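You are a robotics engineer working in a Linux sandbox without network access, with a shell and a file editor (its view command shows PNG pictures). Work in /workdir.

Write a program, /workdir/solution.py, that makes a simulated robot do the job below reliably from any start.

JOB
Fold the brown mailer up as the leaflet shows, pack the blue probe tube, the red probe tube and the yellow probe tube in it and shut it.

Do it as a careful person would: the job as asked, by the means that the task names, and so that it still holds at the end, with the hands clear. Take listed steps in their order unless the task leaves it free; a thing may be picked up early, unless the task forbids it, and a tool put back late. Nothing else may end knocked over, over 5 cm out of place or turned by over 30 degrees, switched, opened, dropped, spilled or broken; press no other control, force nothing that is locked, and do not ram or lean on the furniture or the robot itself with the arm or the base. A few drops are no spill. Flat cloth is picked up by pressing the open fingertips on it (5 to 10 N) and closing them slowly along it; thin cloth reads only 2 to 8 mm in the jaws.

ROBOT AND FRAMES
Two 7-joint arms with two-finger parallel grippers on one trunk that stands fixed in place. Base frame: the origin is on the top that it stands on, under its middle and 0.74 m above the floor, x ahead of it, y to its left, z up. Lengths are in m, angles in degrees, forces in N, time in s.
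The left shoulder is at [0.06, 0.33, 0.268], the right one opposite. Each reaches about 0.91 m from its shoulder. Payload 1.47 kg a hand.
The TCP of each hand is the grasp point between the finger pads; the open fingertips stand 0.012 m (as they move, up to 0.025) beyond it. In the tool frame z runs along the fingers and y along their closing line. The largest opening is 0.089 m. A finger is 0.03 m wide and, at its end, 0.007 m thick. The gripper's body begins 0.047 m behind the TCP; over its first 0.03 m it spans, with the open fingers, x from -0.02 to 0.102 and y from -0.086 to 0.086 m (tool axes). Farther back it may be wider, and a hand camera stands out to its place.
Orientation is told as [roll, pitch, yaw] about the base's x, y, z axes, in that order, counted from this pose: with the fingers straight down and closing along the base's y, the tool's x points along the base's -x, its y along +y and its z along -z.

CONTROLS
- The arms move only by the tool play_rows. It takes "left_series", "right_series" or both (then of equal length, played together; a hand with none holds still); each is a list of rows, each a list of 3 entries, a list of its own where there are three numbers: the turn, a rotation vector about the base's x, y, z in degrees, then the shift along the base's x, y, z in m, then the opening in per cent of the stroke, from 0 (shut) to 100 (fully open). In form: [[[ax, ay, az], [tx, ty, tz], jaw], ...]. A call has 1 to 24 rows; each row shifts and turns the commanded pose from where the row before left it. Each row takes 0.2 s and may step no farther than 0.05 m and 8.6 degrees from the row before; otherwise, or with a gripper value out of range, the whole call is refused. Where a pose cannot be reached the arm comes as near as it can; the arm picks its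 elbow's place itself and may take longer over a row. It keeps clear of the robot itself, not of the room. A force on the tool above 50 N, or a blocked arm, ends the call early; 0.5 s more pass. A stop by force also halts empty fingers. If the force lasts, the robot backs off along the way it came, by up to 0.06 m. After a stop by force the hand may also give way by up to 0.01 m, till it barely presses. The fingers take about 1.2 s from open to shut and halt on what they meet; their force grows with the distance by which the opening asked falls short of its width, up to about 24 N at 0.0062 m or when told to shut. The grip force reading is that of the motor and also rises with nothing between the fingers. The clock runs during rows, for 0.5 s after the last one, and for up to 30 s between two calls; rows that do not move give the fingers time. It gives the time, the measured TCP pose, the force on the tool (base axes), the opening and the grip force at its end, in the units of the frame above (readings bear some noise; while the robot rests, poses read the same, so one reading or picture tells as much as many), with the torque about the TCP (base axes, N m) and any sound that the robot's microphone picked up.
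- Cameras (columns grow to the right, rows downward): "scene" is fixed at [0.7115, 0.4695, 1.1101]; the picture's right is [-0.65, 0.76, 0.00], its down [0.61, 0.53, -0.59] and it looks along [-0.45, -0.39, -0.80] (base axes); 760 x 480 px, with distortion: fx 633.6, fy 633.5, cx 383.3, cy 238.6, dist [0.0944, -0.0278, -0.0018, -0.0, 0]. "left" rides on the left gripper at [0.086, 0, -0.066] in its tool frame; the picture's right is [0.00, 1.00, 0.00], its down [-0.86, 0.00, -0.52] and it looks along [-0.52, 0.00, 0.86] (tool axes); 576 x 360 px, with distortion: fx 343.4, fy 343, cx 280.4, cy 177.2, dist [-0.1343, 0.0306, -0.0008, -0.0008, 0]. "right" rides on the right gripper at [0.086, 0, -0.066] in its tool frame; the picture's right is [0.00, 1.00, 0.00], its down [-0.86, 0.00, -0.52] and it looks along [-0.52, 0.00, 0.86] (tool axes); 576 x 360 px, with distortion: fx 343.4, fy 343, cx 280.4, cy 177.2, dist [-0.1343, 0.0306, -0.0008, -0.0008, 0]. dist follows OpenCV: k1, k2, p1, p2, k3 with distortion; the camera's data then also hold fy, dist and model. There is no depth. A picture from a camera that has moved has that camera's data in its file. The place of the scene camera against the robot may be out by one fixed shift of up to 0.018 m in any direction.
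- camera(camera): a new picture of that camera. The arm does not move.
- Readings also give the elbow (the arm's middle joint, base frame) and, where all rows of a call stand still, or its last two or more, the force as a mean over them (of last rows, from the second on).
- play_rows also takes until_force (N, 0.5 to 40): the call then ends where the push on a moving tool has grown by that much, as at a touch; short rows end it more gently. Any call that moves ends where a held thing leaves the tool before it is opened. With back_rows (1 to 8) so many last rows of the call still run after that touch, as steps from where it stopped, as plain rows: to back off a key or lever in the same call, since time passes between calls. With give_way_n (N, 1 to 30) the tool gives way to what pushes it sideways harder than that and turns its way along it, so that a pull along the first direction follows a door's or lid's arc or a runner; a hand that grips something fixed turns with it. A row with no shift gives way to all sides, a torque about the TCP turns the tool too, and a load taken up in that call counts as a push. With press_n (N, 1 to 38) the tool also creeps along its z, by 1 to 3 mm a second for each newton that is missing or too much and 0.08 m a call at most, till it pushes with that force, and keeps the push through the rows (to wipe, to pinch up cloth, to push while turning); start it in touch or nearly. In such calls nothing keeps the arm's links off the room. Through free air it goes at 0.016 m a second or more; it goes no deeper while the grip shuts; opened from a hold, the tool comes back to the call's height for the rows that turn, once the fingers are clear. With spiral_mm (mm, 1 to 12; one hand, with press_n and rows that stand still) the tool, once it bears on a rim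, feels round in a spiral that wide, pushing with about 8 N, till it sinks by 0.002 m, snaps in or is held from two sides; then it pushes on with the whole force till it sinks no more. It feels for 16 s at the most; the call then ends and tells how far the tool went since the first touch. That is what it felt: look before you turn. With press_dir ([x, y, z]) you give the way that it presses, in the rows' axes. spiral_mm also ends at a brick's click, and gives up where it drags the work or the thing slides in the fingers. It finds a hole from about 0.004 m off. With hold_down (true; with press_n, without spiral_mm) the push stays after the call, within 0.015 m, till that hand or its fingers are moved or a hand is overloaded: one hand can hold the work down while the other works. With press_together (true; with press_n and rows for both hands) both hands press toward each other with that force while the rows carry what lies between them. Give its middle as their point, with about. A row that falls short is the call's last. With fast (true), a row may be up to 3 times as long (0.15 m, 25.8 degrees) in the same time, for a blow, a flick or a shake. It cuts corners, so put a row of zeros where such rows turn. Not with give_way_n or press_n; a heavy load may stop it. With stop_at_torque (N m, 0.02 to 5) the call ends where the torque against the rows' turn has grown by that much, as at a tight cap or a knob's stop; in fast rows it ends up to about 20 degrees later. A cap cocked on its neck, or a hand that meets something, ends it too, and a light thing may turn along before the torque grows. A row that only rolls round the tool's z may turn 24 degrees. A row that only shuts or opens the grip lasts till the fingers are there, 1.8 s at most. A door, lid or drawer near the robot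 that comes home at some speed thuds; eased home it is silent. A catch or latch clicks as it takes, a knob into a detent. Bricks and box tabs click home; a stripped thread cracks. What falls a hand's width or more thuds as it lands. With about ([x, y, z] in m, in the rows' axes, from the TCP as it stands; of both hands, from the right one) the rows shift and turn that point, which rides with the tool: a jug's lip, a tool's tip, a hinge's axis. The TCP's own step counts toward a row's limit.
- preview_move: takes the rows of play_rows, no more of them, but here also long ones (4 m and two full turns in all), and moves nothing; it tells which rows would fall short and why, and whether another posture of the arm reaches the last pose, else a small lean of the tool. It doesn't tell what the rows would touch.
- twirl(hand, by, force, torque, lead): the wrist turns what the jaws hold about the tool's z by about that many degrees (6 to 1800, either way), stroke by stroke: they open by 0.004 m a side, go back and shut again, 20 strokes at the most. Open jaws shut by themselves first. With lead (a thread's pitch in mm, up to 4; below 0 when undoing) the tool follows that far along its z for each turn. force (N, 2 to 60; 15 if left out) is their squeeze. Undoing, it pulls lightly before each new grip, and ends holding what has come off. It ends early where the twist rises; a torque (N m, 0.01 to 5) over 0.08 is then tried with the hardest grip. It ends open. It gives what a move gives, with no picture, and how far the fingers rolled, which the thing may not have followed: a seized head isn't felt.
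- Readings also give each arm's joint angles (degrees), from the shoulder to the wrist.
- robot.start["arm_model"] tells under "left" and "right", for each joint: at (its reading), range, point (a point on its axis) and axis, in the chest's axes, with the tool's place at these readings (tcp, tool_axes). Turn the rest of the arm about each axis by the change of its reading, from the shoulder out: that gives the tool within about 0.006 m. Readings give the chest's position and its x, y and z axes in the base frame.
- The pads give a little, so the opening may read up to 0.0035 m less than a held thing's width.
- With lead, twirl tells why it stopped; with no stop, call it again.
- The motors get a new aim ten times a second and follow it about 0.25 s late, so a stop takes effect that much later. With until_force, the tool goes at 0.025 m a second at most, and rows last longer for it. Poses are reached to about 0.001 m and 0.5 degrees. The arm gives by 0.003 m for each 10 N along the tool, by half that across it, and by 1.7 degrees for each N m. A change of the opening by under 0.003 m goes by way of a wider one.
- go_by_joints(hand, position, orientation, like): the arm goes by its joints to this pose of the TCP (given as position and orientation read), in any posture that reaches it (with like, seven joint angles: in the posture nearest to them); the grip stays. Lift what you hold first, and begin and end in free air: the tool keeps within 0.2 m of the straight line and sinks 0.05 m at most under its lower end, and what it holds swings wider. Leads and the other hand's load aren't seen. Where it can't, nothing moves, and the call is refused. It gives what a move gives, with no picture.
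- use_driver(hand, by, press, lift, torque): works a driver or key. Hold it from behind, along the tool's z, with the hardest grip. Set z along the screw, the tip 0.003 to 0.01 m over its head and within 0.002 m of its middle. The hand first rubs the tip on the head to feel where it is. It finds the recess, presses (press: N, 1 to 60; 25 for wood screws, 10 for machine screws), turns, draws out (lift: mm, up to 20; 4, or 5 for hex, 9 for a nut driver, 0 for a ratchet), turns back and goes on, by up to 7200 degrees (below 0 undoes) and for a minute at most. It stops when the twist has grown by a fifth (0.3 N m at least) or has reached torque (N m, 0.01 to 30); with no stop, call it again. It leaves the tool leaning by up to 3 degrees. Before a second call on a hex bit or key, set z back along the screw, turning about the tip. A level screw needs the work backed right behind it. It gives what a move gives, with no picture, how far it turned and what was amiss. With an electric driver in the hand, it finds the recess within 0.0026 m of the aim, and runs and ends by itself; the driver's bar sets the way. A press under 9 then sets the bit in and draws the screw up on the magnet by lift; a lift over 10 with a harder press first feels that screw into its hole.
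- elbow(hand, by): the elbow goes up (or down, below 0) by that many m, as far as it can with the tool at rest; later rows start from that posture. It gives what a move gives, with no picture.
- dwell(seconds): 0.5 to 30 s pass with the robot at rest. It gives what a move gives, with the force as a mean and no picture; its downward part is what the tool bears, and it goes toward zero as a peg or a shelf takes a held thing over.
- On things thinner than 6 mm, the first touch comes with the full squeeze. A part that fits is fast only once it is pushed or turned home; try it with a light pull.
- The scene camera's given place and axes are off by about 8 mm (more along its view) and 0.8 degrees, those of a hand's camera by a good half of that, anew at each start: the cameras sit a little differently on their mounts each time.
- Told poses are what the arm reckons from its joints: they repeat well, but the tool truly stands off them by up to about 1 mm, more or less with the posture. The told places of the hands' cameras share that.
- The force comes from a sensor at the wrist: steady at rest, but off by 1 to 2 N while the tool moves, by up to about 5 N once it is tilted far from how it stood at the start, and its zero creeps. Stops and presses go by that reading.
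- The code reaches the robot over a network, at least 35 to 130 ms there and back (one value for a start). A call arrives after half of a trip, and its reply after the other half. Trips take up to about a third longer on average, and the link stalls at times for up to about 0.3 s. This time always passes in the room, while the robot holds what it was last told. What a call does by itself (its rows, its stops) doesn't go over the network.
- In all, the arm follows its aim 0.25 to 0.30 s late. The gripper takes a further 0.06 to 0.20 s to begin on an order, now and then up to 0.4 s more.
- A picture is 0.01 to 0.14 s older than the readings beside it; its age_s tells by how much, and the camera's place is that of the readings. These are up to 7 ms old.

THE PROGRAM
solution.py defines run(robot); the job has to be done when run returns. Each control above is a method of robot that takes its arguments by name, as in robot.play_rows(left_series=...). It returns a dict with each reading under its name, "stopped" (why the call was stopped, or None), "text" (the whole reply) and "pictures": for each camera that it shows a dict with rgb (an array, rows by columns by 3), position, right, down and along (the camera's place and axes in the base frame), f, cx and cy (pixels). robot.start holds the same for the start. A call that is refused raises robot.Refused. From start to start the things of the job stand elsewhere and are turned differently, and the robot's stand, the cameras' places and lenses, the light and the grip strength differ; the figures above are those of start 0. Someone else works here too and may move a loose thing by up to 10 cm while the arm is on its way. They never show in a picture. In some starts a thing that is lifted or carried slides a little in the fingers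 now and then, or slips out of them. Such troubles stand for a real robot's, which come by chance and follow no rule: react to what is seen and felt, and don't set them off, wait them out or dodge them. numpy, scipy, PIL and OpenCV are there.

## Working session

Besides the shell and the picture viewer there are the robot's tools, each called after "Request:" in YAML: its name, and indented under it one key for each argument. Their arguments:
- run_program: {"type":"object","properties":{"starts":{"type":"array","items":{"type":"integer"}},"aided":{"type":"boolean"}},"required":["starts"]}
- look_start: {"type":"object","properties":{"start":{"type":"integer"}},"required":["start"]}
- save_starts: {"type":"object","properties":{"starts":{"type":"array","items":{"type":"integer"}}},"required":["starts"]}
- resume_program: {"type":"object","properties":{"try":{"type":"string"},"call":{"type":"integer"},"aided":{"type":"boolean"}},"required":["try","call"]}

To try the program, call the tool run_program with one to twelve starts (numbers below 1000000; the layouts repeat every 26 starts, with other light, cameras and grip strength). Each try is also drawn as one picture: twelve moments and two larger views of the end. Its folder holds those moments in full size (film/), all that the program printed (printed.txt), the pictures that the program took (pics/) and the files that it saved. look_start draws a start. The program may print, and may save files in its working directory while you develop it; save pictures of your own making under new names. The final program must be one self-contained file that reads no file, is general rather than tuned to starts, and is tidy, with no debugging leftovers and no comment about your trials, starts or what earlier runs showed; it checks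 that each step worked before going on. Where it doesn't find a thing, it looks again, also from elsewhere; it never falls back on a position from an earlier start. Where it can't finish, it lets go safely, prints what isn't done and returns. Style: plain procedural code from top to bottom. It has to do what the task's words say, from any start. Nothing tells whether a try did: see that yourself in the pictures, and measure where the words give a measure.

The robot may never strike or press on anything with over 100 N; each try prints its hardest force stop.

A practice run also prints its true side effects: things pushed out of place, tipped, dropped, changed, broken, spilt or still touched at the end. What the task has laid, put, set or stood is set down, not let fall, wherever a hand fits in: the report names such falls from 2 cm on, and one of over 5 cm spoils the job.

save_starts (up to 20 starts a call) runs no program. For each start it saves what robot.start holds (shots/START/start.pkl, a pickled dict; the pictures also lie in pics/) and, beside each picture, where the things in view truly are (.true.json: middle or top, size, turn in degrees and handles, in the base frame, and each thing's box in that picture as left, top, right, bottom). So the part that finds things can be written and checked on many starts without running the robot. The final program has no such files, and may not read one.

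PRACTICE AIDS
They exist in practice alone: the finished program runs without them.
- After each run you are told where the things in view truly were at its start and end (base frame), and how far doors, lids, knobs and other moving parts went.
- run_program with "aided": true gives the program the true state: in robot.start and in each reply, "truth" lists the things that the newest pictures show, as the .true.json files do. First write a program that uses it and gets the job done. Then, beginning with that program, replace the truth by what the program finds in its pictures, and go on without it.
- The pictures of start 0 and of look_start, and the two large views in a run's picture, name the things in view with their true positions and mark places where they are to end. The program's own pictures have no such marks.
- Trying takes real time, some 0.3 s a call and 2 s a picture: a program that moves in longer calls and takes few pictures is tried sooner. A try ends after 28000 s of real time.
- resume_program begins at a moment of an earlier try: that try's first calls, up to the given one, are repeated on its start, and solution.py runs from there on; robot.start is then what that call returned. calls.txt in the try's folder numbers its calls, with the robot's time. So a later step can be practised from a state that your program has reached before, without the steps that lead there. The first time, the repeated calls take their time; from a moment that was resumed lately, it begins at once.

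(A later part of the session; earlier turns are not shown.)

```bash
cd /workdir && ls && wc -l good_099.py src/*.py src_099/*.py && diff -r src src_099 | head -300
```

```text
__pycache__
b.sh
cand_099.py
dev
fin.sh
good_074.py
good_099.py
last.sh
mk.sh
pics
runs
shots
solution.py
src
src_055
src_061
src_074
src_099
start0
v
x.sh
y.sh
z.sh
  1442 good_099.py
   223 src/a_motion.py
   111 src/b_model.py
   432 src/c_vision.py
   698 src/d_steps.py
   118 src/z_log.py
   116 src/z_truth.py
   223 src_099/a_motion.py
   111 src_099/b_model.py
   420 src_099/c_vision.py
   688 src_099/d_steps.py
   118 src_099/z_log.py
   116 src_099/z_truth.py
  4816 total
diff -r src/c_vision.py src_099/c_vision.py
256d255
< LID_SHAPES = [{"lid": lid} for lid in (91, 78, 66, 54, 42, 30, 15, 0)]
319,329d317
< 
< 
< def look_over_lid():
<     """Measure how far the lid is shut. Seen from above one end, a raised lid stands out beyond the other."""
<     watch(shapes=LID_SHAPES)
<     go_to_rest("right")
<     for v, z in ((70, 240), (75, 245), (100, 280), (50, 280)):
<         travel("left", (at(0, v, z), tool(UP, (0, 1, 0)), STROKE), z)
<         if note_mailer(take_view("left")):
<             return
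<     raise Trouble("the lid cannot be made out")
diff -r src/d_steps.py src_099/d_steps.py
576,582c576,577
< def on_lid(lid, s, tilt=-5, opening=60):
<     """The rear left finger on the lid, s from its hinge."""
<     return finger_on(lid_point(91, lid, s), -1, tilt, opening)
< 
< 
< def swing_lid():
<     """Bend the tuck flap in and lead it down behind the front wall."""
---
> def swing_lid_shut():
>     """Bend the tuck flap in, lead it down behind the front wall and press the lid home."""
585a581,583
>     def on_lid(lid, s, tilt, opening):
>         return finger_on(lid_point(91, lid, s), -1, tilt, opening)
> 
596,600c594,595
<     move("left", [on_lid(74, 58, 20, 38), on_lid(75, 58, 5, 45), on_lid(77, 60)], step=10)
< 
< 
< def press_lid_home():
<     move("left", [on_lid(84, 68), on_lid(91, 68)], step=4, until_force=20)
---
>     move("left", [on_lid(74, 58, 20, 38), on_lid(75, 58, 5, 45), on_lid(77, 60, -5, 60)], step=10)
>     move("left", [on_lid(84, 68, -5, 60), on_lid(91, 68, -5, 60)], step=4, until_force=20)
604d598
<     lift("left", 200)
609c603
<     return state["folds"]["lid"] + state["folds"]["back"] > 174
---
>     return state["folds"]["lid"] + state["folds"]["back"] > 168
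613,614d606
<     if state["folds"]["lid"] > 12:
<         look_over_lid()
616,617c608,609
<         lid = state["folds"]["lid"]
<         if lid <= 12:
---
>         half_shut = state["folds"]["lid"] > 12
>         if not half_shut:
619d610
<         watch()
621,635c612,622
<         if lid > 70:
<             travel("left", on_lid(60, 60), 200)
<         else:
<             if lid > 12:
<                 stand_lid_up()
<             watch(["tuck"])
<             look_along_lid()
<             for _ in range(2):
<                 if state["folds"]["tuck"] < 30:
<                     crease_tuck()
<                     look_along_lid()
<             watch(shapes=LID_SHAPES)
<             swing_lid()
<         watch(shapes=LID_SHAPES)
<         press_lid_home()
---
>         if half_shut:
>             stand_lid_up()
>         watch(["tuck"])
>         look_along_lid()
>         for _ in range(2):
>             if state["folds"]["tuck"] < 30:
>                 crease_tuck()
>                 look_along_lid()
>         watch(shapes=[{"lid": lid} for lid in (91, 68, 52, 36, 18, 0)])
>         swing_lid_shut()
>         lift("left", 200)
637,640d623
<         if state["folds"]["lid"] > 48:
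<             # The side wall that was locked first only seats fully once the other walls stand square.
<             lock_side(1, 31)
<         look_over_lid()
642a626,632
>     if pose_of("right")[0][2] < 150:
>         # The side wall that was locked first only seats fully once the other walls stand square.
>         lock_side(1, 31)
>     go_to_rest("right")
>     look_at_mailer()
>     if not lid_is_shut():
>         raise Trouble("the lid has sprung open again")
diff -r src/z_log.py src_099/z_log.py
111c111
<     if traceback.extract_stack()[-2].name == 'swing_lid' and k.get('until_force') == 22:
---
>     if traceback.extract_stack()[-2].name == 'swing_lid_shut' and k.get('until_force') == 22:
```

```bash
cd /workdir && cat good_099.py | sed -n 1,480p
```

```text
"""Fold the brown mailer up, pack the three probe tubes in it and shut it.

The right hand turns the mailer on the bench, holds it down and packs the tubes; the left hand
looks and folds. All is found by fitting the shapes of mailer and tubes to the hand cameras' pictures.

Lengths are in mm and angles in degrees. A hand's pose is (TCP, tool axes, opening). The mailer's
own axes are u (toward its front wall), v (along its length) and z (up); a side is 1 or -1 by v.
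"""
import re

import cv2
import numpy as np
from scipy.spatial.transform import Rotation

UP = np.array([0.0, 0.0, 1.0])
FINGERS_DOWN = np.diag([-1.0, 1.0, -1.0])
STROKE = 88.8
ARM_BASE = {"left": np.array([60.0, 330.0]), "right": np.array([60.0, -330.0])}
# Where each hand waits, and the elbow-up posture that it takes there.
REST = {"left": ((510, 220, 330), (14, -3, 0, 104, 0, 79, 14)),
        "right": ((420, -220, 250), (17, -19, 0, 132, 0, 66, 17))}
# The middle of the range of directions into which each wrist can turn its camera.
WRIST_MIDDLE = {"left": -30.0, "right": 70.0}
OVER_LID = 240.0  # the height at which a hand clears the open lid

state = {}  # the robot, its last reply, and what has been seen of the bench, mailer and tubes


class Trouble(Exception):
    """A step did not go as planned."""


# ---------------------------------------------------------------- geometry

def cs(angle):
    """Cosine and sine."""
    return np.cos(np.radians(angle)), np.sin(np.radians(angle))


def wrap(angle, period=360.0):
    return (angle + period / 2) % period - period / 2


def unit(vector):
    return np.asarray(vector, float) / np.linalg.norm(vector)


def spin(axis, angle):
    return Rotation.from_rotvec(unit(axis) * angle, degrees=True).as_matrix()


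def lean(azimuth, tilt):
    """The direction that leans from upright by tilt toward azimuth."""
    (ca, sa), (ct, st) = cs(azimuth), cs(tilt)
    return np.array([ca * st, sa * st, ct])


def tool_axes(back, camera):
    """Tool axes with the wrist toward back and the hand's camera toward camera."""
    z = -unit(back)
    x = unit(camera - z * np.dot(camera, z))
    return np.stack([x, np.cross(z, x), z], 1)


def fingertips(point, axes, opening=0.0, x=0.0):
    """The pose that puts the fingers' ends (x along their width) at point."""
    beyond = np.sqrt(55.0 ** 2 - (opening / 2 - 9) ** 2) - 30
    return point - axes @ (x, 0, beyond), axes, opening


def moved(pose, shift=(0, 0, 0), back=0.0, opening=None):
    """A pose shifted, drawn back along its fingers, or with another opening."""
    return pose[0] + shift - pose[1][:, 2] * back, pose[1], pose[2] if opening is None else opening


def box_frame(place=None):
    """The mailer's origin and axes at a place (x, y, yaw), by default where it was last seen."""
    x, y, yaw = state["place"] if place is None else place
    c, s = cs(yaw)
    return np.array([x, y, 0.0]), np.array([[s, c, 0], [-c, s, 0], [0, 0, 1.0]])


def at(u, v, z):
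    """A point given in the mailer's axes, in the base frame."""
    origin, axes = box_frame()
    return origin + axes @ (u, v, z)


def along_box(u, v, z):
    return box_frame()[1] @ (u, v, z)


def tool(back, camera):
    """tool_axes, for directions given in the mailer's axes."""
    return tool_axes(along_box(*back), along_box(*camera))


# ---------------------------------------------------------------- moving the arms

def pose_of(hand):
    reply = state["reply"]
    turn = Rotation.from_euler("xyz", reply[hand + "_orientation"], degrees=True).as_matrix()
    return np.array(reply[hand + "_position"]) * 1000, turn @ FINGERS_DOWN, state[hand + " opening"]


def opening_of(hand):
    return state["reply"][hand + "_opening"] * 1000


def call(control, **arguments):
    """Use one of the robot's controls and keep its reply."""
    robot = state["robot"]
    try:
        reply = getattr(robot, control)(**arguments)
    except robot.Refused as refusal:
        raise Trouble(f"{control} was refused: {refusal}")
    state["reply"] = reply
    state["clicks"] += "click" in reply["text"]
    return reply


def in_steps(start, way, step, turn):
    """The poses of way, with as many between them as keep each row short."""
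    poses = []
    for goal in way:
        twist = Rotation.from_matrix(goal[1] @ start[1].T).as_rotvec()
        count = max(np.linalg.norm(goal[0] - start[0]) / step, np.degrees(np.linalg.norm(twist)) / turn, 1)
        for k in np.linspace(0, 1, int(np.ceil(count)) + 1)[1:]:
            poses.append((start[0] + k * (goal[0] - start[0]),
                          Rotation.from_rotvec(k * twist).as_matrix() @ start[1], goal[2]))
        start = goal
    return poses


def move(hand, way, step=30.0, turn=8.4, may_fall_short=False, **options):
    """Lead a hand through the poses of way. Returns True if until_force ended it at a touch."""
    while way:
        start = pose_of(hand)
        poses = in_steps(start, way, step, turn)
        batch, way = poses[:24], poses[24:]
        rows = [[Rotation.from_matrix(b[1] @ a[1].T).as_rotvec(degrees=True).tolist(),
                 ((b[0] - a[0]) / 1000).tolist(), float(np.clip(100 * b[2] / STROKE, 0, 100))]
                for a, b in zip([start] + batch, batch)]
        reply = call("play_rows", **{hand + "_series": rows}, **options)
        text = reply["text"]
        stop = re.search(r"stopped in row (\d+)[^\n]*", text)
        row = min(int(stop.group(1)), len(batch)) if stop else len(batch)
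        state[hand + " opening"] = batch[row - 1][2]
        if stop and "held thing left" in stop.group(0):
            way = batch[row - 1:] + way
        elif stop and "as much as was asked" in stop.group(0):
            return True
        elif reply["stopped"] or "out of reach" in text:
            if may_fall_short:
                break
            raise Trouble(f"the {hand} hand " + (stop.group(0) if stop else "could not reach its goal"))
    return False


def set_opening(hand, opening):
    move(hand, [moved(pose_of(hand), opening=opening)])


def wait(seconds):
    call("dwell", seconds=seconds)


def lift(hand, height, **options):
    pose = pose_of(hand)
    if pose[0][2] < height - 1:
        move(hand, [moved(pose, UP * (height - pose[0][2]))], **options)


def camera_azimuth(hand, axes):
    middle = WRIST_MIDDLE[hand]
    return middle + wrap(np.degrees(np.arctan2(axes[1, 0], axes[0, 0])) - middle)


def travel(hand, goal, height):
    """Go up to height, across with the wrist turning the way that it can, and down to goal."""
    start = pose_of(hand)
    a, b = (moved(p, UP * max(0, height - p[0][2]), opening=goal[2]) for p in (start, goal))
    first, last = camera_azimuth(hand, a[1]), camera_azimuth(hand, b[1])
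    way = [moved(a, opening=start[2]), b]
    if abs(last - first) > 100:
        halfway = tool_axes(-a[1][:, 2] - b[1][:, 2], lean((first + last) / 2, 90))
        way.insert(1, ((a[0] + b[0]) / 2, halfway, goal[2]))
        move(hand, way, step=48)
        raise_elbow(hand)
        way = []
    move(hand, way + [goal], step=48)


def raise_elbow(hand):
    call("elbow", hand=hand, by=0.3)


def go_to_rest(hand):
    """Bring a hand to where it waits; there the arm takes its usual posture again."""
    position, posture = REST[hand]
    goal = (np.array(position, float), tool_axes(UP, lean(0, 90)), state[hand + " opening"])
    if np.linalg.norm(pose_of(hand)[0] - goal[0]) < 3:
        return
    lift(hand, 220 if hand == "left" else OVER_LID + 20, may_fall_short=True)
    call("go_by_joints", hand=hand, position=(goal[0] / 1000).tolist(), orientation=[0, 0, 180], like=list(posture))


def press(hand, force, rows=5, stay=False):
    """Push straight down with force; with stay, keep pushing until the hand is moved again."""
    still = [[[0, 0, 0], [0, 0, 0], 100 * state[hand + " opening"] / STROKE]] * rows
    reply = call("play_rows", **{hand + "_series": still}, press_n=force, press_dir=[0, 0, -1], hold_down=stay)
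    if "passed its limit" in (reply["stopped"] or ""):
        raise Trouble(f"a hand was overloaded while the {hand} one pressed")


def touch_down(hand, pose, slack=5.0):
    """Come down to pose from above until the fingers touch, and check the height of the touch."""
    for force in (3, 6):
        touched = move(hand, [moved(pose, UP * -8)], step=5, until_force=force)
        if touched and abs(pose_of(hand)[0][2] - pose[0][2]) < slack:
            return
    raise Trouble(f"the {hand} hand did not touch down at the expected height")


# ---------------------------------------------------------------- the mailer's shape

def panel_table():
    """For each panel: the panel that it hangs on, its hinge (point, axis) and its flat outline."""
    notch = [(107.5 - 10 * np.cos(a), 10 * np.sin(a)) for a in np.linspace(-np.pi / 2, np.pi / 2, 7)]
    table = {
        "floor": (None, None, None, [(-49, -119), (49, -119), (49, 119), (-49, 119)]),
        "front": ("floor", (49, 0), (0, -1), [(49, -116), (107.5, -116), *notch, (107.5, 116), (49, 116)]),
        "back": ("floor", (-49, 0), (0, 1), [(-49, -116), (-108, -116), (-108, 116), (-49, 116)]),
        "lid": ("back", (-108, 0), (0, 1), [(-108, -108.5), (-203, -108.5), (-203, 108.5), (-108, 108.5)]),
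        "tuck": ("lid", (-203, 0), (0, 1), [(-203, -104.5), (-236, -104.5), (-250, -98.5), (-256, -84.5),
                                            (-256, 84.5), (-250, 98.5), (-236, 104.5), (-203, 104.5)]),
    }
    ear = [(52, 116), (105, 116), (105, 138), (90, 161.5), (52, 161.5)]
    for side in (1, -1):
        for name, parent, hinge, outline in (
                ("front ear", "front", 116, ear),
                ("back ear", "back", 116, [(-u, v) for u, v in ear]),
                ("outer wall", "floor", 119, [(-51, 119), (51, 119), (51, 178), (-51, 178)]),
                ("wall top", ("outer wall", side), 178, [(-47, 178), (47, 178), (47, 185), (-47, 185)]),
                ("inner wall", ("wall top", side), 185, [(-47, 185), (47, 185), (44, 243.5), (9, 243.5), (9, 246),
                                                         (-9, 246), (-9, 243.5), (-44, 243.5)]),
                ("wing", "lid", 108.5, [(-110, 108.5), (-114, 120), (-124, 134), (-138, 148), (-153, 159.5),
                                        (-180, 159.5), (-197, 108.5)])):
            table[name, side] = (parent, (0, side * hinge), (side, 0), [(u, side * v) for u, v in outline])
    return table


PANELS = panel_table()
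CARD = 3.0
TUBE_LENGTH, TUBE_WIDTH = 204.0, 18.0


def panel_frames(folds):
    """Turn and shift that take each flat panel to its place in the mailer's axes."""
    frames = {"floor": (np.eye(3), np.zeros(3))}
    for name, (parent, point, axis, _) in PANELS.items():
        if parent:
            turn, shift = frames[parent]
            fold, hinge = spin((*axis, 0), folds[name]), np.array([*point, CARD / 2])
            frames[name] = (turn @ fold, shift + turn @ (hinge - fold @ hinge))
    return frames


def rim_samples(outline, spacing):
    """Points along a flat outline, and the outward direction at each."""
    corners = np.array(outline, float)
    following = np.roll(corners, -1, 0)
    sense = np.sign(np.sum(corners[:, 0] * following[:, 1] - corners[:, 1] * following[:, 0]))
    points, outward = [], []
    for a, b in zip(corners, following):
        count = max(1, round(np.linalg.norm(b - a) / spacing))
        for k in (np.arange(count) + 0.5) / count:
            points.append([*(a + k * (b - a)), CARD / 2])
            outward.append(sense * unit([b[1] - a[1], a[0] - b[0], 0]))
    return np.array(points), np.array(outward)


def rim_points(folds, spacing=15.0):
    """Points along the outlines of all panels, in the mailer's axes."""
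    frames = panel_frames(folds)
    return np.concatenate([rim_samples(PANELS[name][3], spacing)[0] @ turn.T + shift
                           for name, (turn, shift) in frames.items()])


# ---------------------------------------------------------------- room to turn the mailer

def distance_to_tube(points, tube):
    axis = np.array(cs(tube[2]))
    offset = points[..., :2] - tube[:2]
    along = np.clip(offset @ axis, -TUBE_LENGTH / 2, TUBE_LENGTH / 2)
    return np.linalg.norm(offset - along[..., None] * axis, axis=-1) - TUBE_WIDTH / 2


def clearance(points, spots, yaw):
    """For each spot, the least gap that the mailer leaves there to the tubes, the robot and the shelf."""
    turned = points @ box_frame((0, 0, yaw))[1].T
    low = spots[:, None] + turned[turned[:, 2] < TUBE_WIDTH + 6, :2]
    high = spots[:, None] + turned[turned[:, 2] > 8, :2]
    gaps = [distance_to_tube(low, tube).min(1) for tube in state["tubes"].values()]
    for centre, radius in ((ARM_BASE["left"], 86), ((0, 0), 52), ((50, 0), 32)):
        gaps.append(np.linalg.norm(high - centre, axis=2).min(1) - radius)
    gaps.append(state["bench left"] + 70 - spots[:, 1] - turned[:, 1].max())
    return np.min(gaps, 0)


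def plan_turn(wish, yaw, v, later_folds):
    """The cheapest row of places that ends near wish at yaw, for a hand that holds the front wall at v."""
    start, edge = state["place"], state["bench front"]
    spots = np.array([(x, y) for x in np.arange(edge - 35, 160, -10.0) for y in np.arange(45, 310, 10.0)])
    yaws = np.linspace(start[2], yaw, int(abs(yaw - start[2]) / 7.5) + 2)
    yaws = np.concatenate([[start[2]] * 3, yaws, [yaw] * 3])
    points = rim_points(state["folds"], 24)
    steps = np.sum((spots[:, None] - spots) ** 2, 2) / 40
    cost, came_from = np.sum((spots - start[:2]) ** 2, 1) / 40, []
    for angle in yaws:
        grip = spots + (box_frame((0, 0, angle))[1] @ (49, v, 0))[:2]
        cost = cost + 4 * np.maximum(0, 12 - clearance(points, spots, angle))
        cost += 50 * np.maximum(0, np.linalg.norm(grip - ARM_BASE["right"], axis=1) - 675)
        came_from.append(np.argmin(cost + steps, 1))
        cost = np.min(cost + steps, 1)
    cost += 3 * np.linalg.norm(spots - wish, axis=1)
    cost += 60 * np.maximum(0, 12 - clearance(np.concatenate([points, rim_points(later_folds)]), spots, yaw))
    cost[np.abs(edge - 110 - spots[:, 0]) > 46] = np.inf
    chain = [np.argmin(cost)]
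    for choice in came_from[::-1]:
        chain.append(choice[chain[-1]])
    places = np.column_stack([spots[chain[::-1]], [*yaws, yaw]])
    places[1:-1] = (places[:-2] + 2 * places[1:-1] + places[2:]) / 4
    return [place for place, before in zip(places, [start, *places]) if np.abs(place - before).max() > 0.1]

# ---------------------------------------------------------------- pictures

FOCAL, CANVAS = 340.0, (640, 390)
COLOURS = ("blue", "red", "yellow")
BENCH_HUE = (-0.29, -0.21)  # log(red / green) and log(blue / green), called warm and cool below


def without_cast(hand, camera, warm, cool, green):
    """Take the camera's colour cast out of a picture's hues, going by the green of the bench in it."""
    x, y = np.meshgrid(np.arange(60, 290, 4.0), np.arange(-440, 400, 4.0))
    pixels = project(camera, np.dstack([x, y, 0 * x]))
    hues = np.dstack([read(warm, pixels), read(cool, pixels)])[read(green, pixels) > 50] - BENCH_HUE
    known = hand in state["casts"]
    cast = state["casts"].get(hand, np.zeros(2))
    greenish = (np.abs((hues - cast) @ (1, 1)) < 0.17) & (np.abs((hues - cast) @ (1, -1)) < (0.25 if known else 0.7))
    if greenish.sum() > 200:
        cast = state["casts"][hand] = np.median(hues[greenish], 0)
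    return warm - cast[0], cool - cast[1]


def make_view(hand, picture):
    """A hand camera's picture without its distortion, sorted into materials.

    Each material has a shade that falls off across its edge, a map of where it is and a map of
    what counts as background to it.
    """
    lens = np.array([[picture["f"], 0, picture["cx"]], [0, picture["fy"], picture["cy"]], [0, 0, 1]])
    ideal = np.array([[FOCAL, 0, CANVAS[0] / 2], [0, FOCAL, CANVAS[1] / 2], [0, 0, 1]])
    source = cv2.initUndistortRectifyMap(lens, np.array(picture["dist"], float), None, ideal, CANVAS, cv2.CV_32FC1)
    rgb = cv2.remap(cv2.GaussianBlur(np.float32(picture["rgb"]), (0, 0), 0.7), *source, cv2.INTER_LINEAR)
    red, green, blue = cv2.split(rgb + 6)
    camera = np.array(picture["position"]) * 1000, np.array([picture["right"], picture["down"], picture["along"]]).T
    warm, cool = without_cast(hand, camera, np.log(red / green), np.log(blue / green), green)
    bench = (np.abs(warm - BENCH_HUE[0]) < 0.16) & (np.abs(cool - BENCH_HUE[1]) < 0.2) & (green > 50)
    brown = warm + 0.55 * cool
    even = cv2.GaussianBlur(brown, (0, 0), 0.8)
    card = (even > -0.055) & (warm - cool > 0.24) & (cool > -0.9) & (warm < 0.65)
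    ground = (even < -0.065) & (cool < -0.1) & (cool > -0.75)
    view = {"hand": hand, "position": camera[0], "axes": camera[1],
            "bench": bench & (green > 0.6 * np.median(green[bench])) if bench.any() else bench,
            "label": (np.hypot(warm, cool) < 0.2) & (green > 70),
            "mailer": (brown * green, card, ground)}
    for colour, shade, found in (("blue", blue - red, (cool > 0.2) & (warm < -0.4) & (blue > 50)),
                                 ("red", red - green, (warm > 0.75) & (cool > -0.55) & (red > 45)),
                                 ("yellow", red + green - 2 * blue, (cool < -1.0) & (warm < 0.55) & (red > 60))):
        view[colour] = (shade, found, ~found & (ground | card))
    light = np.log(green)
    grain = np.abs(light - cv2.GaussianBlur(light, (0, 0), 2)) + np.abs(even - cv2.GaussianBlur(even, (0, 0), 2))
    view["grain"] = cv2.GaussianBlur(grain, (0, 0), 1.3)
    return view


def take_view(hand):
    return make_view(hand, state["robot"].camera(camera=hand)["pictures"][hand])


def camera_of(view, values=None):
    """Where the camera truly was: its told place, corrected by how it sits on its mount."""
    mount = np.array([(values or state["mounts"]).get((view["hand"], k), 0.0) for k in range(6)])
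    return (view["position"] + view["axes"] @ mount[:3],
            view["axes"] @ Rotation.from_rotvec(mount[3:], degrees=True).as_matrix())


def project(camera, points):
    local = (points - camera[0]) @ camera[1]
    return FOCAL * local[..., :2] / np.maximum(local[..., 2:], 20) + np.divide(CANVAS, 2)


def read(image, pixels):
    """The image's values at pixels (rows by columns by 2); zero outside of it."""
    return cv2.remap(np.float32(image), np.float32(pixels), None, cv2.INTER_LINEAR)


# ---------------------------------------------------------------- fitting shapes to pictures

PLACE = ("x", "y", "yaw")


def solid(outline, thickness):
    """A slab: its corners, points along its rim with their outward directions, and its thickness."""
    corners = np.array([(*corner, z) for z in (0, thickness) for corner in outline], float)
    return (corners, *rim_samples(outline, 6), thickness)


SOLIDS = {name: solid(panel[3], CARD) for name, panel in PANELS.items()}
# A tube's ends get many points, since they alone tell its place along its length.
SOLIDS["tube"] = solid([(end * k * TUBE_WIDTH, end * TUBE_LENGTH / 2)
                        for end in (1, -1) for k in np.linspace(-0.5, 0.5, 13)], TUBE_WIDTH)


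def frames_of(thing, values):
    """Turn and shift of each solid of the mailer, or of a tube, in the base frame."""
    origin, axes = box_frame((values["x"], values["y"], values["yaw"]))
    if thing == "mailer":
        return {name: (axes @ turn, origin + axes @ shift) for name, (turn, shift) in panel_frames(values).items()}
    return {"tube": (axes, origin)}


def placed(frames, owners, points):
    """Points given on their solids, in the base frame."""
    turns, shifts = (np.array(part)[owners] for part in zip(*frames.values()))
    return np.einsum("nij,nj->ni", turns, points) + shifts


def within(polygon, points):
    """Which points lie in a convex polygon."""
    sides, offsets = np.roll(polygon, -1, 0) - polygon, points[:, None] - polygon
    turns = sides[:, 0] * offsets[..., 1] - sides[:, 1] * offsets[..., 0]
    return (turns > 0).all(1) | (turns < 0).all(1)


def silhouette(frames, camera):
    """Points on the outline that the camera sees: their solids, places on those, and normals in the picture."""
    hulls, found = [], []
    for owner, (name, (turn, shift)) in enumerate(frames.items()):
        corners, rim, outward, thickness = SOLIDS[name]
        hulls.append(cv2.convexHull(np.float32(project(camera, corners @ turn.T + shift)))[:, 0])
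        eye = (camera[0] - shift) @ turn
        on_top = (eye[2] > thickness / 2) ^ (np.sum((eye - rim) * outward, 1) > 0)
        points = rim * (1, 1, 0) + np.outer(on_top, UP * thickness)
        pixels = project(camera, points @ turn.T + shift)
        run = project(camera, (points + np.cross(UP, outward)) @ turn.T + shift) - pixels
        length = np.linalg.norm(run, axis=1)
        normals = run[:, ::-1] * (1, -1) / (length[:, None] + 1e-9)
        normals *= np.sign(np.sum(normals * (pixels - hulls[-1].mean(0)), 1))[:, None]
        found.append([part[length > 0.3] for part in (np.full(len(rim), owner), points, pixels, normals)])
    owners, points, pixels, normals = map(np.concatenate, zip(*found))
    free = ~np.any([within(hull, pixels + gap * normals) for hull in hulls for gap in (2, 5)], 0)
    return owners[free], points[free], normals[free]


def search(views, thing, values, reach, step, turns):
    """The place on a grid round that of values where the thing's outline best parts it from the ground."""
    offsets = np.arange(-(reach // step), reach // step + 1) * step
    shifts = np.float32([(x, y, 0) for x in offsets for y in offsets])
    gap, best = 0.7 * step + 1.5, (-np.inf, None)
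    for turn in turns:
        frames = frames_of(thing, {**values, "yaw": values["yaw"] + turn})
        score = -0.01 * (np.linalg.norm(shifts, axis=1) + abs(turn))
        for view in views:
            _, inside, outside = view[thing]
            if thing != "mailer":
                inside = inside + 0.4 * view["label"]
            camera = camera_of(view, values)
            owners, points, normals = (part[::2] for part in silhouette(frames, camera))
```

```bash
cd /workdir && cat good_099.py | sed -n 480,960p
```

```text
            owners, points, normals = (part[::2] for part in silhouette(frames, camera))
            pixels = project(camera, placed(frames, owners, points) + shifts[:, None])
            near, far = pixels - gap * normals, pixels + gap * normals
            score += np.sum(read(inside, near) * read(outside, far) - 0.3 * read(outside, near), 1)
        k = np.argmax(score)
        if score[k] > best[0]:
            best = score[k], (values["x"] + shifts[k, 0], values["y"] + shifts[k, 1], values["yaw"] + turn)
    return {**values, **dict(zip(PLACE, best[1]))}


def nearest_edges(material, pixels, normals, reach):
    """How far along each normal the material's edge lies (nan: none), and where one could have been seen."""
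    shade, inside, outside = material
    offsets = np.arange(-reach - 3, reach + 3.1, 0.5)
    line = pixels[:, None] + offsets[:, None] * normals[:, None]
    across = normals[:, None, ::-1] * (1, -1)
    shade, inside, outside = (np.mean([read(image, line + k * across) for k in (-2, 0, 2)], 0)
                              for image in (shade, inside, outside))
    fall = shade[:, 4:-8] - shade[:, 8:-4]
    fall = np.maximum(fall, 0) * (inside[:, :-12] > 0.5) * (outside[:, 12:] > 0.5)
    offsets = offsets[6:-6]
    peak = np.argmax(fall * (1 - 0.5 * (offsets / reach) ** 2), 1)
    weights = fall ** 3 * (np.abs(offsets - offsets[peak, None]) < 1.6)
    found = weights.sum(1) > 1
    distance = np.where(found, weights @ offsets / np.maximum(weights.sum(1), 1), np.nan)
    return distance, np.mean(np.maximum(inside, outside) > 0.5, 1) > 0.85


def refine(views, thing, values, doubts, reaches=(10, 7, 4, 3)):
    """Adjust the values named in doubts until the thing's outline lies on its edges in all views.

    Also returns the share of the visible outline that then lies on an edge.
    """
    keys, spread = list(doubts), np.array(list(doubts.values()), float)
    start, change = values, np.zeros(len(doubts))
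    for reach in reaches:
        nudged = [values] + [{**values, key: values.get(key, 0.0) + 0.1} for key in keys]
        frames = [frames_of(thing, each) for each in nudged]
        slopes, distances, open_to_view = [], [], []
        for view in views:
            owners, points, normals = silhouette(frames[0], camera_of(view, values))
            pixels = np.array([project(camera_of(view, each), placed(frame, owners, points))
                               for each, frame in zip(nudged, frames)])
            distance, visible = nearest_edges(view[thing], pixels[0], normals, reach)
            slopes.append(np.sum((pixels[1:] - pixels[0]) * normals, 2).T / 0.1)
            distances.append(distance)
            open_to_view.append(visible)
        slopes, distances, open_to_view = map(np.concatenate, (slopes, distances, open_to_view))
        found = ~np.isnan(distances)
        slopes, distances, step = slopes[found], distances[found], np.zeros(len(keys))
        for scale in (reach, reach / 2, reach / 3, reach / 4):
            weights = 0.5 / (1 + ((distances - slopes @ step) / scale) ** 2) ** 2
            knowledge = slopes.T * weights @ slopes + np.diag(spread ** -2)
            step = np.linalg.solve(knowledge, slopes.T * weights @ distances - change / spread ** 2)
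        change += step
        values = {**start, **{key: start.get(key, 0.0) + delta for key, delta in zip(keys, change)}}
    on_edge = np.sum(np.abs(distances - slopes @ step) < 1.8)
    return values, on_edge / (np.sum(open_to_view | found) + 5)


def hangs_on(name, other):
    """Whether a panel swings with another one."""
    return name is not None and (name == other or hangs_on(PANELS[name][0], other))


def cut_edges(frames, camera, parts):
    """Pixels along the cut edges of the named panels, weighted by how well the camera sees each."""
    flat = {name: cv2.convexHull(np.float32(panel[3]))[:, 0] for name, panel in PANELS.items()}
    points, steps = [], []
    for part in parts:
        (turn, shift), (_, rim, outward, _) = frames[part], SOLIDS[part]
        cut = ~np.any([within(flat[name], (rim + outward)[:, :2]) for name in PANELS if name != part], 0)
        points.append(rim[cut] @ turn.T + shift)
        steps.append(np.cross(UP, outward[cut]) @ turn.T)
    points, steps = np.concatenate(points), np.concatenate(steps)
    pixels = project(camera, points)
    weights = np.minimum(np.linalg.norm(project(camera, points + steps) - pixels, axis=1), 1.5)
    for part, (turn, shift) in frames.items():
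        eye, rays = (camera[0] - shift) @ turn, (points - camera[0]) @ turn
        share = (CARD / 2 - eye[2]) / (rays[:, 2] + 1e-9)
        nearer = (share > 0) & ((1 - share) * np.linalg.norm(rays, axis=1) > 5)
        weights *= ~(nearer & within(flat[part], (eye + share[:, None] * rays)[:, :2]))
    return pixels, weights


def scan_fold(view, values, name, angles):
    """For each angle of a fold, how well the picture shows the cut edges that swing with it."""
    camera, frames = camera_of(view, values), frames_of("mailer", values)
    swinging = [part for part in PANELS if hangs_on(part, name)]
    rest = {part: frame for part, frame in frames.items() if part not in swinging}
    _, card, ground = view["mailer"]
    by_card = cv2.dilate(np.uint8(card), np.ones((5, 5)))
    evidence = by_card * np.minimum(view["grain"] / 0.06, 1) - 0.45 * (by_card | ground)
    # Edges that the other panels account for are no evidence.
    pixels, weights = cut_edges(frames, camera, rest)
    outline = project(camera, placed(rest, *silhouette(rest, camera)[:2]))
    known = np.zeros(card.shape, np.uint8)
    for pixel in np.clip(np.concatenate([pixels[weights > 0], outline]), -99, 999).astype(int):
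        cv2.circle(known, pixel.tolist(), 5, 1, -1)
    evidence = np.where(known, np.minimum(evidence, 0), evidence)
    support = []
    for angle in angles:
        pixels, weights = cut_edges(frames_of("mailer", {**values, name: angle}), camera, swinging)
        support.append(np.sum(weights * read(evidence, pixels[None])))
    return np.array(support)


# ---------------------------------------------------------------- finding the things

SIDE_WALL = ("outer wall", "wall top", "inner wall")


def upright(x, y, z, azimuth=0.0):
    """A pose to look from: the fingers down and open, the camera toward azimuth."""
    return np.array([x, y, z], float), tool_axes(UP, lean(azimuth, 90)), STROKE


def watch(edges=(), shapes=()):
    """Say what the next looks are to find out: folds to tell from their cut edges, or shapes to choose from."""
    state["edges"], state["shapes"] = list(edges), list(shapes) or [{}]


def fit_mailer(view, held=False):
    """The mailer's place and folds in a view, and the share of its outline that bears them out."""
    fits = []
    for rank, shape in enumerate(state["shapes"]):
        values = {**state["mounts"], **state["folds"], **shape, **dict(zip(PLACE, state["place"]))}
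        doubts = {name: 2.5 for name in PANELS if values[name] > 20 and name[0] not in SIDE_WALL}
        doubts.update({"lid": 1.0, "tuck": 1.0, **dict.fromkeys(shape, 4.0)})
        doubts.update(zip(PLACE, (0.3, 0.3, 0.1) if held else (8, 8, 4)))
        starts = [values]
        if not held:
            starts.append(search([view], "mailer", values, 126, 9, np.arange(-40, 41, 4.0)))
            starts = [search([view], "mailer", start, 16, 4, np.arange(-6, 7, 2.0)) for start in starts]
        for far, start in enumerate(starts):
            settled, share = refine([view], "mailer", start, doubts)
            fits.append((share - 0.08 * far - 0.03 * (rank > 0), values, settled, doubts))
    _, values, settled, doubts = max(fits, key=lambda fit: fit[0])
    for name in state["edges"]:
        angles = np.arange(-6, 112, 3.0)
        support = scan_fold(view, settled, name, angles)
        if support.max() > 2:
            settled[name] = values[name] = angles[np.argmax(support)]
    return refine([view], "mailer", {**values, **{key: settled[key] for key in PLACE}}, doubts)


def note_mailer(view, held=False):
    """Note where a view shows the mailer. Returns True if it was seen well, about where it should be."""
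    values, share = fit_mailer(view, held)
    if share < (0.25 if held else 0.55):
        return False
    before, state["place"] = state["place"], np.array([values[key] for key in PLACE])
    if np.linalg.norm((state["place"] - before)[:2]) > 35:
        return False
    state["folds"] = {name: values[name] for name in PANELS}
    return True


def look_at_mailer():
    """Measure the mailer with the left hand's camera, from other places if the first will not do."""
    for dx, dy, z in ((175, -15, 240), (170, -10, 245), (150, 50, 310), (150, -70, 310), (175, -15, 240)):
        x, y, _ = state["place"]
        travel("left", upright(x + dx, y + dy, z), 0 if pose_of("left")[0][0] > x + 140 else 150)
        if note_mailer(take_view("left")):
            return
    raise Trouble("the mailer cannot be made out")


def look_along_lid():
    """Measure the lean of the lid and the fold of its tuck flap while the mailer is held down."""
    travel("left", (at(10, 105, 290), tool(lean(0, 15), (0, 1, 0)), 62.0), 270)
    note_mailer(take_view("left"), held=True)


def look_into_mailer():
    """The places (u, v) of the tubes that lie in the mailer; v is told from a tube's far end."""
    lift("right", 225)
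    move("right", [(at(30, 55, 235), tool(UP, (0, 1, 0)), 66.0)], step=48)
    view = take_view("right")
    if not note_mailer(view):
        raise Trouble("the mailer is not where it was left")
    u, v = np.meshgrid(np.arange(-47, 48.0), np.arange(-130, 100.0))
    origin, axes = box_frame()
    pixels = project(camera_of(view), origin + np.dstack([u, v, 0 * u + CARD + TUBE_WIDTH]) @ axes.T)
    inside = {}
    for colour in COLOURS:
        found = read(view[colour][1], pixels) > 0.5
        rows = found.sum(1) > TUBE_WIDTH / 2
        if rows[v[:, 0] < -60].sum() > 12 and rows[v[:, 0] > 40].sum() > 12:
            inside[colour] = (np.median(u[found & (v > 40)]), v[rows].min() + TUBE_LENGTH / 2)
    return inside


def fit_tube(views, colour, place, reach):
    """The place of a tube that lies within reach of place, and the share of its outline that bears it out."""
    values = {**state["mounts"], "x": place[0], "y": place[1], "yaw": 0.0}
    values = search(views, colour, values, reach, 8, np.arange(-88, 90, 4.0))
    values = search(views, colour, values, 15, 3, np.arange(-4, 5, 2.0))
    values, share = refine(views, colour, values, {"x": 10, "y": 10, "yaw": 5}, (6, 4, 3))
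    return np.array([values["x"], values["y"], wrap(values["yaw"], 180)]), share


def views_from(hand, poses):
    """A view from each pose; each new attempt at a step looks from higher up and farther to one side."""
    shift = state["attempt"] * np.array([0, 10 * (-1) ** state["attempt"], 10])
    views = []
    for pose in poses:
        travel(hand, moved(upright(*pose), shift), 0)
        views.append(take_view(hand))
    return views


def search_for_tube(colour):
    """Look over the whole bench for a tube."""
    lift("right", 250)
    for x, y in ((370, -100), (370, -260), (390, 40), (280, -140), (400, 170)):
        place, share = fit_tube(views_from("right", [(x, y, 290)]), colour, (x - 160, y), 200)
        if share > 0.38:
            state["tubes"][colour] = place
            return
    raise Trouble(f"the {colour} tube cannot be found")


def look_at_tube(colour, pose_over):
    """Measure a tube from close by, from the pose that pose_over gives for its place."""
    for _ in range(4):
        before = state["tubes"][colour]
        travel("right", pose_over(before), 125)
        place, share = fit_tube([take_view("right")], colour, before, 128)
        if share < 0.38:
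            search_for_tube(colour)
            continue
        state["tubes"][colour] = place
        if np.linalg.norm((place - before)[:2]) < 20:
            return
    raise Trouble(f"the {colour} tube cannot be made out")


def bench_edge(view, axis, across):
    """How far the bench reaches along x (axis 0) or y (axis 1), going by the lines at across."""
    along = np.arange(200, 700, 2.0)
    points = np.zeros((len(along), len(across), 3))
    points[..., axis], points[..., 1 - axis] = along[:, None], across
    on_bench = read(view["bench"], project(camera_of(view), points)).mean(1) > 0.15
    if not on_bench.any():
        raise Trouble("the bench's edge cannot be made out")
    return along[on_bench].max()


def survey():
    """Find the blank, the tubes and the bench's edges; the blank also shows how the cameras sit on the hands."""
    state["casts"] = {}
    go_to_rest("right")
    go_to_rest("left")
    left = views_from("left", [(270, 30, 250, -90), (420, 110, 220), (440, 240, 260)])
    go_to_rest("left")
    right = views_from("right", [(420, -220, 250), (400, 10, 250), (290, 50, 210, -90), (240, -20, 280, -90),
                                 (260, -170, 280, -90)])
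    go_to_rest("right")
    values = {**state["folds"], "x": 240, "y": 190, "yaw": 90}
    values = search([left[0], left[2], right[3]], "mailer", values, 190, 12, np.arange(-180, 180, 6.0))
    values = search(left + right, "mailer", values, 10, 5, np.arange(-4, 5, 2.0))
    mounts = {(hand, k): doubt for hand in REST for k, doubt in enumerate((3, 3, 7, 0.5, 0.5, 0.5))}
    doubts = {"x": 20, "y": 20, "yaw": 10, **mounts}
    values, share = refine(left + right, "mailer", values, doubts, (20, 14, 10, 7, 4, 3, 3))
    if share < 0.8:
        raise Trouble("the views of the blank do not agree")
    state["mounts"] = {key: values[key] for key in mounts}
    state["bench front"] = bench_edge(right[4], 0, np.arange(-220, -60, 4.0))
    state["bench left"] = bench_edge(left[2], 1, np.arange(50, 290, 4.0))
    for colour in COLOURS:
        state["tubes"][colour], share = fit_tube([right[0], right[1], right[4]], colour, (150, -140), 200)
        if share < 0.25:
            search_for_tube(colour)
    state["place"] = np.array([values[key] for key in PLACE])

# ---------------------------------------------------------------- holding and turning the mailer

def reach_in(goal, height):
    """Bring the right hand to the mailer at height, or over the top of the lid if it comes from behind that."""
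    behind = (pose_of("right")[0] - at(-25, 0, 0)) @ along_box(1, 0, 0) < 0
    travel("right", goal, OVER_LID if behind and state["folds"]["back"] > 20 else height)


def hold_down(spot, axes, opening=0.0, force=22.0, x=0.0):
    """Press the mailer on the bench with the right fingertips at spot, and see where it then lies."""
    pose = fingertips(at(*spot), axes, opening, x)
    walls_up = state["folds"]["front"] > 20
    reach_in(moved(pose, UP * max(12, 68 * walls_up - spot[2])), 110 if walls_up else 60)
    touch_down("right", pose)
    # The bench is hard, so the push is built up in two halves to keep it from overshooting.
    press("right", force / 2)
    press("right", force, stay=True)
    planned = at(*spot)
    look_at_mailer()
    if np.linalg.norm(at(*spot) - planned) > 14:
        raise Trouble("the mailer moved before it was held")


def is_held_down():
    return state["reply"]["right_contact_force"][2] > 8


def check_pinch():
    if not 1.5 < opening_of("right") < 6:
        raise Trouble("the front wall is not between the right fingers")


def pinch_front_wall(v):
    """Take the upright front wall between the right fingers."""
    go_to_rest("left")
    u = 49 + 36 / np.tan(np.radians(state["folds"]["front"]))
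    pose = (at((49 + u) / 2, v, 46), tool(UP, (0, 1, 0)), 36.0)
    reach_in(moved(pose, UP * 42), 105)
    if move("right", [pose], step=5, until_force=4):
        raise Trouble("the right hand met something above the front wall")
    set_opening("right", 0)
    check_pinch()


def carry(places, **options):
    """Slide the mailer through places with the right hand, which keeps its place on it."""
    position, axes, opening = pose_of("right")
    origin, frame = box_frame()
    position, axes = frame.T @ (position - origin), frame.T @ axes
    way = [(origin + frame @ position, frame @ axes, opening) for origin, frame in map(box_frame, places)]
    move("right", way, step=22, **options)
    state["place"] = np.array(places[-1], float)


def turn_mailer(wish, yaw, v=0.0, also=None):
    """Bring the mailer to yaw, as near to wish as there is room; also names folds to leave room for."""
    v = min((v, -55, 55, -85, 85), key=lambda v: max(0, 175 - np.linalg.norm(at(49, v, 0)[:2] - ARM_BASE["left"])))
    places = plan_turn(wish, yaw, v, {**state["folds"], **(also or {})})
    error = state["place"] - places[-1]
    if np.hypot(*error[:2]) > 20 or abs(error[2]) > 8:
        pinch_front_wall(v)
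        for first in range(0, len(places), 7):
            if first % 14 == 0 and 0 < first < len(places) - 3:
                raise_elbow("right")
            carry(places[first:first + 7])
            check_pinch()
        pose = moved(pose_of("right"), opening=36)
        move("right", [pose] * 3 + [moved(pose, UP * 65)])


# ---------------------------------------------------------------- front and back wall

def wall_pose(wall, reach, v, axes, angle, steep):
    """The closed left fingers behind the front (1) or back (-1) wall, reach from its hinge."""
    (c, s), (ce, se) = cs(angle), cs(max(angle, steep))
    point = at(wall * (49 + reach * c + 1.5 * s - 11 * ce), v, 1.5 + reach * s - 1.5 * c - 11 * se)
    return fingertips(point, axes, x=-16)


def crease_wall(name, pose_at, leave_at, peak, rows):
    """Push a wall over from below, again if need be, until it stays nearly upright."""
    for _ in range(3):
        angle = state["folds"][name]
        if angle > 76:
            return
        first = pose_at(max(-4, angle - 30))
        out = moved(first, unit(-first[1][:, 2] * (1, 1, 0)) * 30)
        travel("left", moved(out, UP * 50), 0)
        move("left", [out, first] + [pose_at(a) for a in np.linspace(max(0, angle - 25), peak, rows)])
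        wait(4 if name == "front" else 7)
        move("left", leave_at(peak))
        state["folds"][name] = max(angle, 0.54 * peak)
        look_at_mailer()
    if state["folds"][name] < 70:
        raise Trouble(f"the {name} wall does not stay up")


def fold_front_wall():
    """Draw the blank to the bench's edge, so that a finger gets under its front wall, and crease that."""
    if state["folds"]["front"] > 76:
        return
    # The hands work on the mailer's right part where it lies far to the left, to keep the arms apart.
    # The left fingers keep to one side of the thumb notch in the wall's middle.
    v = np.clip(160 - state["place"][1], -100, 65)
    v = min(v, -26) if v < 12 else max(v, 26)

    def finger_gap():
        return min(at(96, v + half, 0)[0] for half in (-18, 18)) - state["bench front"]

    go_to_rest("left")
    for _ in range(6):
        if finger_gap() > 8:
            break
        # The pressing fingers take the blank along until its front wall overhangs the bench.
        pose = fingertips(at(-10, max(v - 35, -70), 3), tool(UP, (-1, 0, 0)), STROKE)
        travel("right", moved(pose, UP * 15), 70)
        touch_down("right", pose)
        press("right", 8, rows=3)
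        carry([state["place"] + (min(1.5 * (15 - finger_gap()), 130), 0, 0)], press_n=8, press_dir=[0, 0, -1])
        lift("right", 35)
        look_at_mailer()
    else:
        raise Trouble("the blank cannot be drawn to the bench's edge")
    watch(["front"])
    hold_down((-30, v - 35, 3), tool(UP, (-1, 0, 0)), STROKE)

    def pose_at(angle):
        return wall_pose(1, 58.5, v, tool(lean(0, 42), (1, 0, 0)), angle, 48)

    def leave_at(peak):
        return [pose_at(a) for a in np.linspace(peak - 10, 60, 6)] + [moved(pose_at(60), UP * 30, back=60)]

    crease_wall("front", pose_at, leave_at, 156, 20)


def fold_back_wall():
    """The lid and its tuck flap overhang the bench and serve as the lever."""
    if state["folds"]["back"] > 76:
        return
    turn_mailer((265, 150), -90, also={"back": 143})
    watch(["back"])
    hold_down((20, 174, 3), tool(lean(90, 25), (0, 1, 0)), 31, x=16)

    def pose_at(angle, reach=None):
        reach = reach or (np.interp(angle, [95, 125], [207, 58]) if state["folds"]["back"] < 30 else 58)
        return wall_pose(-1, reach, 20, tool(lean(180, 38), (-1, 0, 0)), angle, 52)

    def leave_at(peak):
        way = [pose_at(a, 58) for a in np.linspace(peak - 12, 100, 4)]
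        return way + [(at(-200, 20, 100), *way[-1][1:]), (at(-230, 20, 240), *way[-1][1:])]

    crease_wall("back", pose_at, leave_at, 152, 30)


# ---------------------------------------------------------------- ears, side walls and wings

# The places at which one or the other end of the mailer overhangs the bench toward the left hand.
END_TO_FRONT = {1: ((255, 150), 0), -1: ((235, 125), 205)}
PACKING_PLACE = ((250, 140), 0)
# The folds of a side's outer wall, top and inner wall, from locked over sprung open to flat.
SIDE_SHAPES = ((89.5, 84, 95.5), (48, 43, 60), (33, 46, 66), (25, 4, 4), (0, 0, 0))
# The corners of the closed fingers, in tool axes from their ends.
FINGER_CORNERS = np.array([(x, y * half, -z) for x in (-16, 16) for y in (-1, 1)
                           for half, z in ((7, 0), (13, 10), (13, 24))])


def side_tool(side, azimuth, tilt):
    """The left hand leaning out over one end of the mailer, its camera toward the front."""
    return tool(lean(side * azimuth, tilt), lean(side * (azimuth - 90), 90))


def flap_pose(name, u, reach, angle, axes):
    """The closed left fingers on the outer face of an ear or wing; u is a place on its flat hinge."""
    parent, (_, hinge_v), (side, _), _ = PANELS[name]
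    turn, shift = panel_frames(state["folds"])[parent]
    flat, inward = along_box(0, side, 0), along_box(*turn[:, 2])
    c, s = cs(angle)
    outer = flat * s - inward * c
    stand_off = CARD / 2 - (FINGER_CORNERS @ axes.T @ outer).min()
    hinge = at(*(turn @ (u, hinge_v, CARD / 2) + shift))
    return fingertips(hinge + (flat * c + inward * s) * reach + outer * stand_off, axes)


def ear_pose(name, angle):
    wall = 1 if name[0] == "front ear" else -1
    azimuth = 90 + wall * np.interp(angle, [0, 90, 160], [-5, 0, 12 if wall > 0 else 25])
    axes = side_tool(name[1], azimuth, np.interp(angle, [0, 90, 160], [58, 50, 40]))
    u = wall * np.interp(angle, [60, 100, 160], [73, 71, 60])
    return flap_pose(name, u, np.interp(angle, [0, 90], [30, 36]), angle, axes)


def wing_pose(name, angle):
    axes = side_tool(name[1], np.interp(angle, [0, 90, 160], [95, 85, 55]), np.interp(angle, [90, 160], [50, 45]))
    return flap_pose(name, -165, 40, angle, axes)


def crease_flap(name, pose_at, peak):
    """Sweep an ear or wing round to peak and keep it there for a while."""
    start = max(-17, state["folds"][name] - 25)
    first = pose_at(name, start)
    outside = moved(first, back=55)
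    sweep = [pose_at(name, a) for a in np.linspace(start + 5, peak, 14)]
    move("left", [moved(outside, UP * 45), outside, first] + sweep)
    wait(3)
    move("left", [pose_at(name, a) for a in np.linspace(peak, 80, 5)] + [moved(pose_at(name, 80), UP * 30, back=50)])
```

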